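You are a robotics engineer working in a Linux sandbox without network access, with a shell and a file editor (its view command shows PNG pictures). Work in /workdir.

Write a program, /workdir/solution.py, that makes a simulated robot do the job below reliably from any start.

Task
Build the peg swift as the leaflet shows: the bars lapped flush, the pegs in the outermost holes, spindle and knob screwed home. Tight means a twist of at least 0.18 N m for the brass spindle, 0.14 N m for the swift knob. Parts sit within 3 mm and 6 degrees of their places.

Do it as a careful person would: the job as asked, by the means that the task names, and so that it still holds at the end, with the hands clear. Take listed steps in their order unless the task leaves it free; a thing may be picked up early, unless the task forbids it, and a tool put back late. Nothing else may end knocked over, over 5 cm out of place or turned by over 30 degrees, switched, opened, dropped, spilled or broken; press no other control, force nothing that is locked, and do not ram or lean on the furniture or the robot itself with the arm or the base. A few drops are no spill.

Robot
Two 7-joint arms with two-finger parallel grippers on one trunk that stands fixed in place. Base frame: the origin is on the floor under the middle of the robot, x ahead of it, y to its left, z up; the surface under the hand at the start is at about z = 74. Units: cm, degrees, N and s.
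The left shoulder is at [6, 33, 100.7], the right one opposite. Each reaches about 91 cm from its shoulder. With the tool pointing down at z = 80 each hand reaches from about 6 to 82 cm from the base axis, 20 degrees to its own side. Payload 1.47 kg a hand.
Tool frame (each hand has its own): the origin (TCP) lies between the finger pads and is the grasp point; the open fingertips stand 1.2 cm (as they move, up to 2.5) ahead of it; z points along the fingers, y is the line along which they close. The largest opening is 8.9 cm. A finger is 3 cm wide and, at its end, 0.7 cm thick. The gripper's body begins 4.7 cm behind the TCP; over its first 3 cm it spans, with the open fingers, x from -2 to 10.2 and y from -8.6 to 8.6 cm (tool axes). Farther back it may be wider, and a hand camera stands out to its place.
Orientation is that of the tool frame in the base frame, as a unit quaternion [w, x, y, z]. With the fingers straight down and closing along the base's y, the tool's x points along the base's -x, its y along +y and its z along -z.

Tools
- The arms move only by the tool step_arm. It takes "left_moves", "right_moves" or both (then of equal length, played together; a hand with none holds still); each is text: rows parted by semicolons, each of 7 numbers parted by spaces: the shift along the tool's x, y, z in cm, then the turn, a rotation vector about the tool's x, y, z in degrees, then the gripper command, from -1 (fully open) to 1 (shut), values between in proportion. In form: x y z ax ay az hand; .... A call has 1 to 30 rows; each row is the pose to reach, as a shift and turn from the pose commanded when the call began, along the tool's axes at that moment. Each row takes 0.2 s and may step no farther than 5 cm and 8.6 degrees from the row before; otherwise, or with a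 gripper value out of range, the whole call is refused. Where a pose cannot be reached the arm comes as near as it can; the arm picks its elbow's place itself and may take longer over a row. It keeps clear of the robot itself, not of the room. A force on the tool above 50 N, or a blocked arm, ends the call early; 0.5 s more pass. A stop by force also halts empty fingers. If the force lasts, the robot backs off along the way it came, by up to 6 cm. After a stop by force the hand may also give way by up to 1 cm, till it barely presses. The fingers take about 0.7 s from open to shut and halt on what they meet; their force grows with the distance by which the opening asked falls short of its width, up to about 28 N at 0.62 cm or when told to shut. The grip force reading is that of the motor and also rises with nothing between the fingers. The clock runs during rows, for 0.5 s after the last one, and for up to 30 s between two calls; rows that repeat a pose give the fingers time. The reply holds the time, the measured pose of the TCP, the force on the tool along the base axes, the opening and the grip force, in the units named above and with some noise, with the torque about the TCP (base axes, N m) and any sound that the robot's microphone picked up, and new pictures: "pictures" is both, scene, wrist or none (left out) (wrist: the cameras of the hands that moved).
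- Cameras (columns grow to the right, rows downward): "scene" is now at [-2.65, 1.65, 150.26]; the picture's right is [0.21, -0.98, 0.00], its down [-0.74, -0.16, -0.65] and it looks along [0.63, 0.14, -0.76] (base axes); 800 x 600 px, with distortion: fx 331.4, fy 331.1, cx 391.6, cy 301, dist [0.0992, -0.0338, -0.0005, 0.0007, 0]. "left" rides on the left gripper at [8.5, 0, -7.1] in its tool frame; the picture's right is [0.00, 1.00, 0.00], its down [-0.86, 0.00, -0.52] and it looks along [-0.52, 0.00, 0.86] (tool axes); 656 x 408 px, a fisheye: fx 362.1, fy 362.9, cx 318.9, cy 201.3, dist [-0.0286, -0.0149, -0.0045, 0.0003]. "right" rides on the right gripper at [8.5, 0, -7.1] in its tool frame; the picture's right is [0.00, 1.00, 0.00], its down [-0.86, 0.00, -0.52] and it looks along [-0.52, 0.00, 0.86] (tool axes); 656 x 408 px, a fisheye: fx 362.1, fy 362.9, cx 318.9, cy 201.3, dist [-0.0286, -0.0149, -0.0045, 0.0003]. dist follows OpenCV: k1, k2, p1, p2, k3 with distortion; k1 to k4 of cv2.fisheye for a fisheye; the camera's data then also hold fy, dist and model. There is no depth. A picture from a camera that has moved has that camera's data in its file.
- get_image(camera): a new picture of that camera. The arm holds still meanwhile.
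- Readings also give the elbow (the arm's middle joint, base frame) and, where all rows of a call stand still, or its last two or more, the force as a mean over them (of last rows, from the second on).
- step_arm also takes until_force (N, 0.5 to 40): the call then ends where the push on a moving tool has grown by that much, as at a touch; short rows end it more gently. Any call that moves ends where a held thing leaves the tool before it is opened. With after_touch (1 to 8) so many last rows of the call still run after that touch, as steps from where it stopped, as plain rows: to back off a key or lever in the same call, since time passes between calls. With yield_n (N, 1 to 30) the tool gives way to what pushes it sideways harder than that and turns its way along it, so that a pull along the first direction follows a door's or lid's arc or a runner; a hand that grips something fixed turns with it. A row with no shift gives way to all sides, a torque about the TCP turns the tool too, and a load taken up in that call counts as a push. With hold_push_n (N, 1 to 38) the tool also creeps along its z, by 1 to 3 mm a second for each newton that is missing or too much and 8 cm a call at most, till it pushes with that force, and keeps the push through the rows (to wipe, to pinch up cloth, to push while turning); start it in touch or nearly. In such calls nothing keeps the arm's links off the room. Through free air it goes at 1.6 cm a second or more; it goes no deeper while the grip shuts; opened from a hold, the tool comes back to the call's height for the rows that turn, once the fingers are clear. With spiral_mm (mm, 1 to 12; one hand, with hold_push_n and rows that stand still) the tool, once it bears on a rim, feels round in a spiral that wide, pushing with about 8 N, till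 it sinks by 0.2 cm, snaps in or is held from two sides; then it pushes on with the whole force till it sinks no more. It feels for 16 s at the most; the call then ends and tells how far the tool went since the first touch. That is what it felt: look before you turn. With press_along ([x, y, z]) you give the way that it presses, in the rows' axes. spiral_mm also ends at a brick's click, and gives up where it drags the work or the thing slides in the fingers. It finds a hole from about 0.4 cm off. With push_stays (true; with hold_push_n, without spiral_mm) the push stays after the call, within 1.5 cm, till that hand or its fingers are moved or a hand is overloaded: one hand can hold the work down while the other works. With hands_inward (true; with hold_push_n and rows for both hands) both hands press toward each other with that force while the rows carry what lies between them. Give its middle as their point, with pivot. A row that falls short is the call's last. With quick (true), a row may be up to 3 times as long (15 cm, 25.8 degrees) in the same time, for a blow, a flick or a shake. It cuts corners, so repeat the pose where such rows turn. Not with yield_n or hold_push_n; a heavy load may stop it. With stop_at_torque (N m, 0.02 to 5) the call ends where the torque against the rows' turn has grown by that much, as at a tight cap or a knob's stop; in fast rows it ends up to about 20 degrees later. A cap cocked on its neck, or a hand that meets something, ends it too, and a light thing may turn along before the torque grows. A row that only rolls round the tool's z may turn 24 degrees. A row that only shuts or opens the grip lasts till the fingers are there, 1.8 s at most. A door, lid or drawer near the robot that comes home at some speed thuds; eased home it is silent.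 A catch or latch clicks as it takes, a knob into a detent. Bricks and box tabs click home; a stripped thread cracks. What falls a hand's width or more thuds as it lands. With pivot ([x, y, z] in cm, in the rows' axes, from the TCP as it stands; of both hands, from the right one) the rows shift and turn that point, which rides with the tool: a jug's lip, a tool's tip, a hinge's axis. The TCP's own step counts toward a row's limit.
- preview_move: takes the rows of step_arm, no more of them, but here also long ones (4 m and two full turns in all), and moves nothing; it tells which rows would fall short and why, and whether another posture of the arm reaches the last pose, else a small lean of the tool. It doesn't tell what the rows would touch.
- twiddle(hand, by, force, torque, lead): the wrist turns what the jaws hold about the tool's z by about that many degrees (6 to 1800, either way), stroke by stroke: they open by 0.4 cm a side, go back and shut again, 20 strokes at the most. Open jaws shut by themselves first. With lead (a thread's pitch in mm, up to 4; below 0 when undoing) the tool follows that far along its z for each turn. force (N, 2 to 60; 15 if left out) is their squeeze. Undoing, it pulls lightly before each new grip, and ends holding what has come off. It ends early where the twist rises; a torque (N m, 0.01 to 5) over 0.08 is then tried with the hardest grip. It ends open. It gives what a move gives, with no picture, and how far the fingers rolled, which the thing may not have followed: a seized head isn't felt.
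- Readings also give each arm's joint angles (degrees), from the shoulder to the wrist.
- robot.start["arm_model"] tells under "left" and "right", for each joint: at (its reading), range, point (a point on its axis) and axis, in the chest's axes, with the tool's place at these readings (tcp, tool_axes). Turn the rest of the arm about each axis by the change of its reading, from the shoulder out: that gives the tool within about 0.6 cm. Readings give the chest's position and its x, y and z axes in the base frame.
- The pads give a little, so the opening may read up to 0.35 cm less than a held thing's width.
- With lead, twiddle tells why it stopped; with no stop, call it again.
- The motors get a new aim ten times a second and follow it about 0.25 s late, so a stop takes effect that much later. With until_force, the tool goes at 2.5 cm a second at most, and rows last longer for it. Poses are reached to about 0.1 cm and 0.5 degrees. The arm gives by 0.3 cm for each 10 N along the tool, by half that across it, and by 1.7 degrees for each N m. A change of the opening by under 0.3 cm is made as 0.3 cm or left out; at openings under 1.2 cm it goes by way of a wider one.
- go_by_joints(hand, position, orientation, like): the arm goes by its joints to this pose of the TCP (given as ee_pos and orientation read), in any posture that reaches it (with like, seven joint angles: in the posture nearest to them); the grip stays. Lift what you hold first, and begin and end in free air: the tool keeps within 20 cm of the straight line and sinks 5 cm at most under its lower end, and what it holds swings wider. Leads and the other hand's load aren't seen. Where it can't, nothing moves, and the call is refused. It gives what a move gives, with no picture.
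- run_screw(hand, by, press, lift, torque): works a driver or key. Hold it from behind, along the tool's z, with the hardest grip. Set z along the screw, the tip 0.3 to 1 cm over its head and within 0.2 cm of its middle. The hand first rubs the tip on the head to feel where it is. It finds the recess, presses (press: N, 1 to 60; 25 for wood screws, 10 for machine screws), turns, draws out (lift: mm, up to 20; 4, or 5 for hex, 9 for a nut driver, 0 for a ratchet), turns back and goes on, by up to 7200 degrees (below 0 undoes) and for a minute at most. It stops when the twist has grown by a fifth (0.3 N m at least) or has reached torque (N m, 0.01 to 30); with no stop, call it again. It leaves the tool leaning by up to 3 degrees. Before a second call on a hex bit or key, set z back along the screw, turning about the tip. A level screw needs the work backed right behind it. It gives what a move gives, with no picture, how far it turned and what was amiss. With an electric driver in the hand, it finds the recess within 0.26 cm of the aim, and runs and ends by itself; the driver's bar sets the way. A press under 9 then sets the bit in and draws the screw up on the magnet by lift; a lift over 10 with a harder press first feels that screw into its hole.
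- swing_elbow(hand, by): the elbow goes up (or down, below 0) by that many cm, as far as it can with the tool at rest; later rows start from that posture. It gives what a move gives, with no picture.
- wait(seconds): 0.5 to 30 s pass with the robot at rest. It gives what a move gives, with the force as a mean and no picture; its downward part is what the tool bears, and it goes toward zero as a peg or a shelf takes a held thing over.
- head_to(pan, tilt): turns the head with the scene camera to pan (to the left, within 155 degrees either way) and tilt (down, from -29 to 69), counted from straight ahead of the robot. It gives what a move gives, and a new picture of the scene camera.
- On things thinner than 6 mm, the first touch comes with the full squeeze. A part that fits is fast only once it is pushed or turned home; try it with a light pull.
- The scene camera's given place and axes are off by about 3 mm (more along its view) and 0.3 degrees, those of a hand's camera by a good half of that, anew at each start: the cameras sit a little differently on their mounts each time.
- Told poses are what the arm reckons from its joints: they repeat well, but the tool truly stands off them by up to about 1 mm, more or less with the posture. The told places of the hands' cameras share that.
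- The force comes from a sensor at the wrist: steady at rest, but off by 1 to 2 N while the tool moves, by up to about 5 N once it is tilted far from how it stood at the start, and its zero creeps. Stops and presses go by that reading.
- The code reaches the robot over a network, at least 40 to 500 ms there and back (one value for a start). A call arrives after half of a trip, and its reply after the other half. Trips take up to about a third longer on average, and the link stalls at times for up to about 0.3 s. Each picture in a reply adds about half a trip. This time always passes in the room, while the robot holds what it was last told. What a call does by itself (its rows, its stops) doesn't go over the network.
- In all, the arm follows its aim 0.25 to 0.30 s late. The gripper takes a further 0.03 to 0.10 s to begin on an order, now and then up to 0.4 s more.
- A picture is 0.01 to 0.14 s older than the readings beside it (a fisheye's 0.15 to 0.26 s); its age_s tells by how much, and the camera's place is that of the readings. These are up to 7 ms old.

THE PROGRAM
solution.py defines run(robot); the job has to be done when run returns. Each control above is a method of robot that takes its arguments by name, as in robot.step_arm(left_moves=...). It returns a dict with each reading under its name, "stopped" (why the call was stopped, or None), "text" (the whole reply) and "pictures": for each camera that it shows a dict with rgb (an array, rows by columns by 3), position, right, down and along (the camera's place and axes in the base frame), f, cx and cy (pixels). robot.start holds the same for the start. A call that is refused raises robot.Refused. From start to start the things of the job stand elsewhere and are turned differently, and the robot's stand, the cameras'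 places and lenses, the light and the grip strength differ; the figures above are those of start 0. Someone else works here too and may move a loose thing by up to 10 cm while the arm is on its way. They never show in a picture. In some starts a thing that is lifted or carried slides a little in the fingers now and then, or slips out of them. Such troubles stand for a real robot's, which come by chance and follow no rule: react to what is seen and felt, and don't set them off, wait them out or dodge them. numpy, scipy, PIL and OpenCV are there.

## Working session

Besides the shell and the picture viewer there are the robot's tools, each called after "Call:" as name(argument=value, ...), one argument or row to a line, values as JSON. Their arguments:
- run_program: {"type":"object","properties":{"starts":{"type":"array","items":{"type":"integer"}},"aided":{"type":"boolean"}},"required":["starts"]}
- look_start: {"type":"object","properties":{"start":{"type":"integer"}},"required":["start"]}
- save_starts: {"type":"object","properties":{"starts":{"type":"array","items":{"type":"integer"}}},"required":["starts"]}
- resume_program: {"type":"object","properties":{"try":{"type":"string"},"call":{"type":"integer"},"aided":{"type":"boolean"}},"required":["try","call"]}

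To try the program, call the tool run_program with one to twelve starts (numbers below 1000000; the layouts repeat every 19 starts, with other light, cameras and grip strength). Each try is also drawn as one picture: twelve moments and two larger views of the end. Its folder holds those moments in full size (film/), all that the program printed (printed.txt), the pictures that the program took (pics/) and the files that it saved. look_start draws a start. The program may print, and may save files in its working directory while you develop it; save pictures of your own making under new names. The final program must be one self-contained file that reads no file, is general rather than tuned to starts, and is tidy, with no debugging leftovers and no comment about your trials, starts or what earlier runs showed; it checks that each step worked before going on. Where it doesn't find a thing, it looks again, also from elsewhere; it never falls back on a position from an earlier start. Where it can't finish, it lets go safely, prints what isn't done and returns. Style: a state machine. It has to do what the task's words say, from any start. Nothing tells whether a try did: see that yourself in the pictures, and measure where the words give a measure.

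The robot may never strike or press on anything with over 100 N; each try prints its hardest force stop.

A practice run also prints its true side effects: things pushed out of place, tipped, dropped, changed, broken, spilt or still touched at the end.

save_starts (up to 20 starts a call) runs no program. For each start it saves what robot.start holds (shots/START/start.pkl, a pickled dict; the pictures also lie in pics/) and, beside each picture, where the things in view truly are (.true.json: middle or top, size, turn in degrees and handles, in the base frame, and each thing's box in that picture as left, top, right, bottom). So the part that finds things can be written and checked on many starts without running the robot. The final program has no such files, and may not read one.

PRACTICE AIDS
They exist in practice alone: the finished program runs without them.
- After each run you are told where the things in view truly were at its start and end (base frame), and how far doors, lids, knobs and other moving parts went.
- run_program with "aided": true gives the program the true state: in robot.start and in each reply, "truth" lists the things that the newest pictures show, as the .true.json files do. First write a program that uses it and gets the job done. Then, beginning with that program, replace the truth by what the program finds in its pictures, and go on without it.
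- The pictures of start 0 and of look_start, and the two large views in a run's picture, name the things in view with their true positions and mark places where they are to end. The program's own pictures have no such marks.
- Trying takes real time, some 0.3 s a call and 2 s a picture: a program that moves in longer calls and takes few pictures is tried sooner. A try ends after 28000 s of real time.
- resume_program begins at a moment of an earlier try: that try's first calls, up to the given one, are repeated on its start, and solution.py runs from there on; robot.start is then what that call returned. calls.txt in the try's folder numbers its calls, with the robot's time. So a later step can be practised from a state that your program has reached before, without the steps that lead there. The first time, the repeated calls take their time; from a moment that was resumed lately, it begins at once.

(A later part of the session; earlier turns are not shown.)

```bash
cd /workdir; ls; ls dev dev/src runs; wc -l dev/src/*.py dev/*.py; cat dev/src/00_head.py dev/src/10_geom.py dev/src/20_picture.py
```

```text
dev
pics
runs
shots
solution.py
start0
dev:
cam.py
devlog.py
env.py
exp1.py
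lib0.py
m1.py
sh.py
src

dev/src:
00_head.py
10_geom.py
20_picture.py
25_fit.py
30_parts.py
40_hand.py

runs:
001_start0
003_start0
004_start0
005_start0
006_start0
006_start1
006_start2
006_start3
006_start4
006_start5
006_start6
006_start7
006_start8
006_start9
007_start10
007_start11
007_start12
007_start13
007_start14
007_start15
007_start16
007_start17
007_start18
008_start8
009_start8
010_start8
011_start8
012_start8
013_start8
014_start8
015_start8
    9 dev/src/00_head.py
  104 dev/src/10_geom.py
   84 dev/src/20_picture.py
  114 dev/src/25_fit.py
   48 dev/src/30_parts.py
  102 dev/src/40_hand.py
   47 dev/cam.py
   18 dev/devlog.py
   48 dev/env.py
  110 dev/exp1.py
   46 dev/lib0.py
   29 dev/m1.py
    3 dev/sh.py
  762 total
import dataclasses
import functools
import itertools
import math

import cv2
import numpy as np
from scipy import ndimage, optimize
from scipy.spatial.transform import Rotation

# ---------------------------------------------------------------- geometry

UP = np.array([0.0, 0.0, 1.0])
TOOL_DOWN = np.diag([-1.0, 1.0, -1.0])


def turn(axis, degrees):
    """Rotation matrix about a unit axis."""
    x, y, z = axis
    cross = np.array([[0, -z, y], [z, 0, -x], [-y, x, 0]])
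    angle = math.radians(degrees)
    return np.eye(3) + math.sin(angle) * cross + (1 - math.cos(angle)) * cross @ cross


def rotvec(matrix):
    return Rotation.from_matrix(matrix).as_rotvec(degrees=True)


def from_rotvec(vector):
    return Rotation.from_rotvec(vector, degrees=True).as_matrix()


def tool_axes(yaw, tilt=0.0):
    """Tool frame whose camera looks toward the heading yaw; a tilt swings the fingers that way."""
    return turn(UP, yaw) @ turn((0, 1, 0), -tilt) @ TOOL_DOWN


def heading(degrees):
    return np.array([math.cos(math.radians(degrees)), math.sin(math.radians(degrees)), 0.0])


def bearing(vector):
    return math.degrees(math.atan2(vector[1], vector[0]))


def wrap(angle, period=360.0):
    return (angle + period / 2) % period - period / 2


def unit(vector):
    return vector / np.linalg.norm(vector, axis=-1, keepdims=True)


def at_height(point, z):
    return np.array([point[0], point[1], z], float)


def flat_distance(a, b):
    return math.hypot(a[0] - b[0], a[1] - b[1])


class Chain:
    """Kinematics of one arm, from the robot's own arm model."""

    def __init__(self, model, chest, chest_axes):
        frame = np.array(chest_axes, float).T
        self.rest = np.array(model["at"], float)
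        self.limits = np.array(model["range"], float)
        self.points = np.array(model["point"], float) @ frame.T + chest
        self.axes = unit(np.array(model["axis"], float) @ frame.T)
        self.tcp = frame @ np.array(model["tcp"], float) + chest
        self.tool = frame @ np.array(model["tool_axes"], float).T
        self.shoulder = self.points[0]
        self.span = np.linalg.norm(self.points[3] - self.points[0]) + np.linalg.norm(self.points[4] - self.points[3])

    def forward(self, joints):
        """TCP, tool frame, and a point on each joint's axis with that axis."""
        spin, shift = np.eye(3), np.zeros(3)
        points, axes = np.empty((7, 3)), np.empty((7, 3))
        for i in range(7):
            points[i] = spin @ self.points[i] + shift
            axes[i] = spin @ self.axes[i]
            spin = spin @ turn(self.axes[i], joints[i] - self.rest[i])
            shift = points[i] - spin @ self.points[i]
        return spin @ self.tcp + shift, spin @ self.tool, points, axes

    def solve(self, position, frame, seed, rounds=25):
        """The joints nearest to the seed that reach a pose, or None."""
        joints = np.array(seed, float)
        for _ in range(rounds):
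            tcp, tool, points, axes = self.forward(joints)
            miss = np.r_[position - tcp, 10 * np.cross(tool.T, frame.T).sum(0)]
            if np.abs(miss).max() < 0.05:
                return joints
            jacobian = np.vstack([np.cross(axes, tcp - points).T, 20 * axes.T])
            step = np.degrees(jacobian.T @ np.linalg.solve(jacobian @ jacobian.T + 0.3 * np.eye(6), miss))
            joints += step * min(1.0, 20 / np.abs(step).max())
        return None

    def follow(self, poses, joints):
        """The joints in which the arm ends a run through the poses, or None if it would near a limit."""
        for position, frame in poses:
            reached = self.solve(position, frame, joints)
            if reached is None or np.abs(reached - joints).max() > 25 or not self.at_ease(reached):
                return None
            joints = reached
        return joints

    def at_ease(self, joints):
        points = self.forward(joints)[2]
        return bool((joints > self.limits[:, 0] + 8).all() and (joints < self.limits[:, 1] - 8).all()
                    and np.linalg.norm(points[4] - self.shoulder) < self.span - 0.7
                    and points[3, 2] > self.shoulder[2] + 2)


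# ---------------------------------------------------------------- pictures

class Picture:
    """One camera picture with its lens, its place and, for a hand camera, the hand's pose."""

    def __init__(self, data, hand=None):
        self.rgb = cv2.GaussianBlur(np.asarray(data["rgb"], np.float32), (0, 0), 0.6)
        self.fisheye = data.get("model") == "fisheye"
        self.focal = np.array([data["f"], data.get("fy", data["f"])], float)
        self.centre = np.array([data["cx"], data["cy"]], float)
        self.dist = np.array(data.get("dist", np.zeros(5)), float)
        self.told_place = np.array(data["position"], float)
        self.told_axes = np.array([data["right"], data["down"], data["along"]], float).T
        self.tcp, self.tool, self.opening = (hand.tcp, hand.tool, hand.opening) if hand else (None, None, None)
        self.remount(hand.mount if hand else np.zeros(6))

    def remount(self, mount):
        """Corrects the told place and axes by a shift (cm) and a turn (degrees) in the camera's own axes."""
        self.place = self.told_place + self.told_axes @ mount[:3]
        self.axes = self.told_axes @ from_rotvec(mount[3:])

    def project(self, points):
        local = (np.asarray(points, float) - self.place) @ self.axes
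        k = self.dist
        if self.fisheye:
            radius = np.hypot(local[..., 0], local[..., 1]) + 1e-12
            angle = np.minimum(np.arctan2(radius, local[..., 2]), 1.4)
            a2 = angle ** 2
            scale = angle * (1 + a2 * (k[0] + a2 * (k[1] + a2 * (k[2] + a2 * k[3])))) / radius
            return local[..., :2] * scale[..., None] * self.focal + self.centre
        depth = np.maximum(local[..., 2], 1e-3)
        a, b = local[..., 0] / depth, local[..., 1] / depth
        r2 = np.minimum(a * a + b * b, 2.6)
        scale = 1 + r2 * (k[0] + r2 * (k[1] + r2 * k[4]))
        u = a * scale + 2 * k[2] * a * b + k[3] * (r2 + 2 * a * a)
        v = b * scale + k[2] * (r2 + 2 * b * b) + 2 * k[3] * a * b
        return np.stack([u, v], -1) * self.focal + self.centre

    def sample(self, pixels, image=None):
        """Bilinear colours at pixels of any shape."""
        image = self.rgb if image is None else image
        flat = np.asarray(pixels, np.float32).reshape(-1, 2)
        padded = np.zeros((-(-len(flat) // 1024) * 1024, 2), np.float32)
        padded[:len(flat)] = flat
        values = cv2.remap(image, padded.reshape(-1, 1024, 2), None, cv2.INTER_LINEAR, borderMode=cv2.BORDER_REPLICATE)
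        return values.reshape(len(padded), -1)[:len(flat)].reshape(pixels.shape[:-1] + image.shape[2:])

    def clear(self):
        """1 where the picture shows the room, 0 at its border and on the hand's own fingers."""
        mask = np.zeros(self.rgb.shape[:2], np.float32)
        mask[2:-2, 2:-2] = 1
        if self.tcp is not None:
            for corners in finger_blocks(self.opening):
                outline = cv2.convexHull(self.project(self.tcp + corners @ self.tool.T).astype(np.int32))
                cv2.fillConvexPoly(mask, outline, 0)
            rows, columns = np.indices(mask.shape)
            mask[np.hypot(columns - self.centre[0], rows - self.centre[1]) > 0.97 * self.focal[0]] = 0
        return mask

    def shows(self, pixels):
        return self.sample(pixels, self.clear) > 0.99


def block(xs, ys, zs):
    """All combinations of the given coordinates."""
    return np.array(list(itertools.product(xs, ys, zs)), float)


def fingertip(opening):
    """How far the fingertips stand ahead of the TCP; they swing forward as they shut."""
    return math.sqrt(5.5 ** 2 - ((opening - 1.7) / 2) ** 2) - 3.0


def finger_blocks(opening):
    """Corners of the blocks that bound the fingers and their links, in the tool frame."""
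    tip, half = fingertip(opening), opening / 2
    blocks = []
    for side in (1, -1):
        for thick, front, back in ((0.95, -0.15, 2.5), (1.6, 1.9, 5), (2.4, 4.0, 7)):
            blocks.append(block((-1.7, 1.7), (side * (half - 0.1), side * (half + thick)), (tip - front, tip - back)))
    return blocks + [block((-2, 1.5), (-8, 8), (-4.6, -5))]
```

```bash
cd /workdir; cat dev/src/25_fit.py dev/src/30_parts.py dev/src/40_hand.py
```

```text
# ---------------------------------------------------------------- fitting outlines to pictures
# An outline is an array of edge samples. Each has four rows: its point, the edge's direction, the
# direction out of the part, and the colour weights under which the part is brighter than what adjoins it.

WOOD_ON_TABLE = (0.7, 0.0, -0.7)
BRIGHTER = (0.6, 0.4, 0.0)
DARKER = (0.0, -0.4, -0.6)
YELLOWER = (0.0, 0.8, -1.0)
ANY_CHANGE = (0.0, 0.0, 0.0)


def edge_samples(points, directions, outward, contrast):
    return np.stack(np.broadcast_arrays(points, directions, outward, contrast), 1).astype(float)


def straight_edge(start, end, outward, contrast, spacing=0.5):
    start, end = np.array(start, float), np.array(end, float)
    count = max(2, round(np.linalg.norm(end - start) / spacing))
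    points = start + (np.arange(count)[:, None] + 0.5) / count * (end - start)
    return edge_samples(points, unit(end - start), outward, contrast)


def round_edge(centre, radius, contrast, count=20, hole=False):
    angles = np.linspace(0, 2 * np.pi, count, endpoint=False)
    radial = np.stack([np.cos(angles), np.sin(angles), 0 * angles], 1)
    return edge_samples(centre + radius * radial, np.cross(UP, radial), -radial if hole else radial, contrast)


def lathe_outline(profile, eye, contrast):
    """The silhouette of a convex solid turned about z from (radius, height) pairs."""
    parts = []
    for (r0, z0), (r1, z1) in itertools.pairwise(profile):
        slope = (r1 - r0) / (z1 - z0)
        cosine = (r0 + slope * (eye[2] - z0)) / max(math.hypot(eye[0], eye[1]), 1e-6)
        if abs(cosine) < 1 and z1 - z0 > 0.4:
            for side in (1, -1):
                radial = heading(bearing(eye) + side * math.degrees(math.acos(cosine)))
                parts.append(straight_edge(r0 * radial + z0 * UP, r1 * radial + z1 * UP, radial, contrast, 0.2))
    slopes = [None] + [(r1 - r0) / (z1 - z0) for (r0, z0), (r1, z1) in itertools.pairwise(profile)] + [None]
    for (radius, z), below, above in zip(profile, slopes, slopes[1:]):
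        rim = round_edge(z * UP, radius, contrast, max(12, round(30 * radius)))
        sight = eye - rim[:, 0]
        facing = [(sight * (cap * UP if slope is None else rim[:, 2] - slope * UP)).sum(1) > 0
                  for slope, cap in ((below, -1), (above, 1))]
        rim[:, 2] = unit(rim[:, 0] - (profile[0][1] + profile[-1][1]) / 2 * UP)
        parts.append(rim[facing[0] != facing[1]])
    return np.concatenate(parts)


def find_edges(picture, outline, frame, origin, reach):
    """Searches across each sample for its edge.

    Returns the samples in view, each with the pixel found, the image normal and whether the edge was plain.
    """
    points = outline[:, 0] @ frame.T + origin
    pixels = picture.project(points)
    along = unit(picture.project(points + 0.01 * outline[:, 1] @ frame.T) - pixels + 1e-9)
    normal = along[:, ::-1] * (1, -1)
    outward = picture.project(points + 0.01 * outline[:, 2] @ frame.T) - pixels
    normal *= np.where((normal * outward).sum(1) < 0, -1, 1)[:, None]
    seen = picture.shows(pixels + 2 * normal) & picture.shows(pixels - 2 * normal)
    outline, pixels, along, normal = outline[seen], pixels[seen], along[seen], normal[seen]
    if not len(outline):
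        return outline[:, 0], pixels, normal, np.zeros(0, bool)
    offsets = np.arange(-reach - 1.5, reach + 1.6, 0.5)
    comb = pixels[:, None] + offsets[:, None] * normal[:, None]
    colours = sum(picture.sample(comb + shift * along[:, None]) for shift in (-1, 0, 1)) / 3
    change = colours[:, :-4] - colours[:, 4:]
    drop = np.where(outline[:, 3].any(1)[:, None], (change * outline[:, None, 3]).sum(2),
                    0.5 * np.linalg.norm(change, axis=2)) * picture.shows(comb[:, 2:-2])
    offsets, rows = offsets[2:-2], np.arange(len(drop))
    best = 1 + np.argmax((drop * (1 - 0.3 * (offsets / reach) ** 2))[:, 1:-1], 1)
    before, peak, after = drop[rows, best - 1], drop[rows, best], drop[rows, best + 1]
    bend = np.maximum(2 * peak - before - after, 1e-6)
    offset = offsets[best] + np.clip(0.25 * (after - before) / bend, -0.5, 0.5)
    plain = (peak > max(3.0, 0.25 * np.median(peak))) & (np.abs(offset) < reach + 0.4)
    return outline[:, 0], pixels + offset[:, None] * normal, normal, plain


def fit(pictures, outline, posed, guess, spread, reaches=(8, 4, 2, 2)):
    """Adjusts parameters till a part's outline lies on the edges in the pictures.

    outline(eye) gives the samples seen from an eye in the part's frame; posed(parameters, picture) gives the
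    part's frame and origin. Returns the parameters and the share of the samples in view that found their edge.
    """
    guess, spread = np.array(guess, float), np.array(spread, float)
    parameters, share = guess, 0.0
    for reach in reaches:
        matches, in_view = [], 0
        for picture in pictures:
            frame, origin = posed(parameters, picture)
            samples = outline(frame.T @ (picture.place - origin))
            points, pixels, normal, plain = find_edges(picture, samples, frame, origin, reach)
            matches.append((picture, points[plain], pixels[plain], normal[plain]))
            in_view += len(plain)
        if sum(len(match[1]) for match in matches) < 10:
            return parameters, 0.0

        def misses(values):
            found = []
            for picture, points, pixels, normal in matches:
                frame, origin = posed(values, picture)
                found.append(((picture.project(points @ frame.T + origin) - pixels) * normal).sum(1))
            return np.concatenate(found)

        def costs(values):
            miss, scale = misses(values), 0.25 * reach
            return np.r_[np.sign(miss) * scale * np.sqrt(np.log1p((miss / scale) ** 2)), 0.5 * (values - guess) / spread]

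        parameters = optimize.least_squares(costs, parameters, x_scale=spread, max_nfev=15, ftol=1e-4).x
        share = float((np.abs(misses(parameters)) < 1.0).sum() / in_view)
    return parameters, share


# ---------------------------------------------------------------- the parts
# Each part's frame has its origin under its middle and z up, as it stands in the finished swift.

@dataclasses.dataclass(frozen=True)
class Bar:
    length: float
    width: float
    bottom: float
    top: float
    bore: float
    peg_holes: tuple
    notch_up: bool

    def edges(self, eye):
        parts = []
        for side in (1, -1):
            y, z = side * self.width / 2, self.bottom if side * eye[1] > self.width / 2 else self.top
            for end in (1, -1):
                parts.append(straight_edge((end * (self.width / 2 + 0.6), y, z), (end * (self.length / 2 - 0.3), y, z),
                                           (0, side, 0), WOOD_ON_TABLE, 0.35))
            x, z = side * self.length / 2, self.bottom if side * eye[0] > self.length / 2 else self.top
            parts.append(straight_edge((x, 0.3 - self.width / 2, z), (x, self.width / 2 - 0.3, z),
                                       (side, 0, 0), WOOD_ON_TABLE, 0.2))
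        return np.concatenate(parts)

    def holes(self, _eye):
        return np.concatenate([round_edge((side * x, 0, self.top), PEG_HOLE, BRIGHTER, hole=True)
                               for x in self.peg_holes for side in (1, -1)] or [np.zeros((0, 4, 3))])

    def middle(self, _eye):
        z = (self.bottom + self.top) / 2 if self.notch_up else self.top
        return round_edge((0, 0, z), self.bore, BRIGHTER, 28, hole=True)

    def outline(self, eye):
        return np.concatenate([self.edges(eye), self.holes(eye), self.middle(eye)])

    def corners(self, margin=0.0):
        x, y = self.length / 2 + margin, self.width / 2 + margin
        return block((-x, x), (-y, y), (self.bottom, self.top))


PEG_HOLE = 0.455
LOWER_FOOT = Bar(28.0, 4.0, 0.2, 2.15, 0.395, (), True)
UPPER_FOOT = Bar(28.0, 4.0, 0.2, 2.15, 0.43, (), False)
LOWER_ARM = Bar(42.0, 3.6, 0.03, 1.78, 0.535, (11.0, 15.0, 19.0), True)
UPPER_ARM = Bar(42.0, 3.6, 0.03, 1.78, 0.535, (11.0, 15.0, 19.0), False)


# ---------------------------------------------------------------- moving

class Setback(Exception):
    """A step did not work as planned; the state machine looks again and retries."""


def blend(start, end, share, extra_yaw=0.0):
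    """A pose between two poses; extra_yaw adds whole turns about the vertical."""
    yaw = wrap(bearing(end[1][:, 1]) - bearing(start[1][:, 1])) + extra_yaw
    rest = rotvec(turn(UP, -yaw) @ end[1] @ start[1].T)
    return start[0] + share * (end[0] - start[0]), turn(UP, share * yaw) @ from_rotvec(share * rest) @ start[1]


def between(start, end, step, swing, extra_yaw=0.0):
    """Poses from start (left out) to end, at most step cm and swing degrees apart."""
    turned = 8 * np.linalg.norm(rotvec(blend(start, end, 0.125, extra_yaw)[1] @ start[1].T))
    count = math.ceil(max(np.linalg.norm(end[0] - start[0]) / step, turned / swing, 1))
    return [blend(start, end, (i + 1) / count, extra_yaw) for i in range(count)]


class Hand:
    """One arm with its gripper and its camera."""

    def __init__(self, rig, name):
        self.rig, self.name = rig, name
        self.side = 1 if name == "left" else -1
        start = rig.robot.start
        self.chain = Chain(start["arm_model"][name], start["chest position"], start["chest axes"])
        self.mount = np.zeros(6)
        self.grip = OPEN

    def reading(self, what):
        return np.array(self.rig.readings[f"{self.name}_{what}"], float)

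    @property
    def tcp(self):
        return self.reading("ee_pos")

    @property
    def tool(self):
        return Rotation.from_quat(np.roll(self.reading("orientation"), -1)).as_matrix()

    @property
    def pose(self):
        return self.tcp, self.tool

    @property
    def joints(self):
        return self.reading("joint angles")

    @property
    def opening(self):
        return float(self.reading("grip_width"))

    def play(self, poses, **options):
        """Runs through poses, one a row; returns why the robot stopped early, or None."""
        for first in range(0, len(poses), 30):
            tcp, tool = self.pose
            if first:
                tcp, tool = poses[first - 1]
            rows = [[*tool.T @ (p - tcp), *rotvec(tool.T @ r), self.grip] for p, r in poses[first:first + 30]]
            moves = ";".join(" ".join(f"{value:.4f}" for value in row) for row in rows)
            stopped = self.rig.call("step_arm", **{f"{self.name}_moves": moves}, **options)["stopped"]
            if stopped:
                return stopped
        return None

    def glide(self, position, frame=None, step=3.0, **options):
        """A straight move."""
        goal = np.array(position, float), self.tool if frame is None else frame
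        return self.play(between(self.pose, goal, step, 7.0), **options)

    def set_grip(self, grip):
        self.grip = grip
        self.play([self.pose])

    def look(self):
        reply = self.rig.robot.get_image(camera=self.name)
        return Picture(reply["pictures"][self.name], self)


def grip_for(opening):
    return float(np.clip(1 - 2 * opening / 8.9, OPEN, SHUT))


OPEN, SHUT = -1.0, 1.0


class Rig:
    """The robot with its latest readings."""

    def __init__(self, robot):
        self.robot = robot
        self.readings = dict(robot.start)
        self.left, self.right = Hand(self, "left"), Hand(self, "right")

    def call(self, control, **arguments):
        reply = getattr(self.robot, control)(**arguments)
        self.readings.update(reply)
        return reply
```

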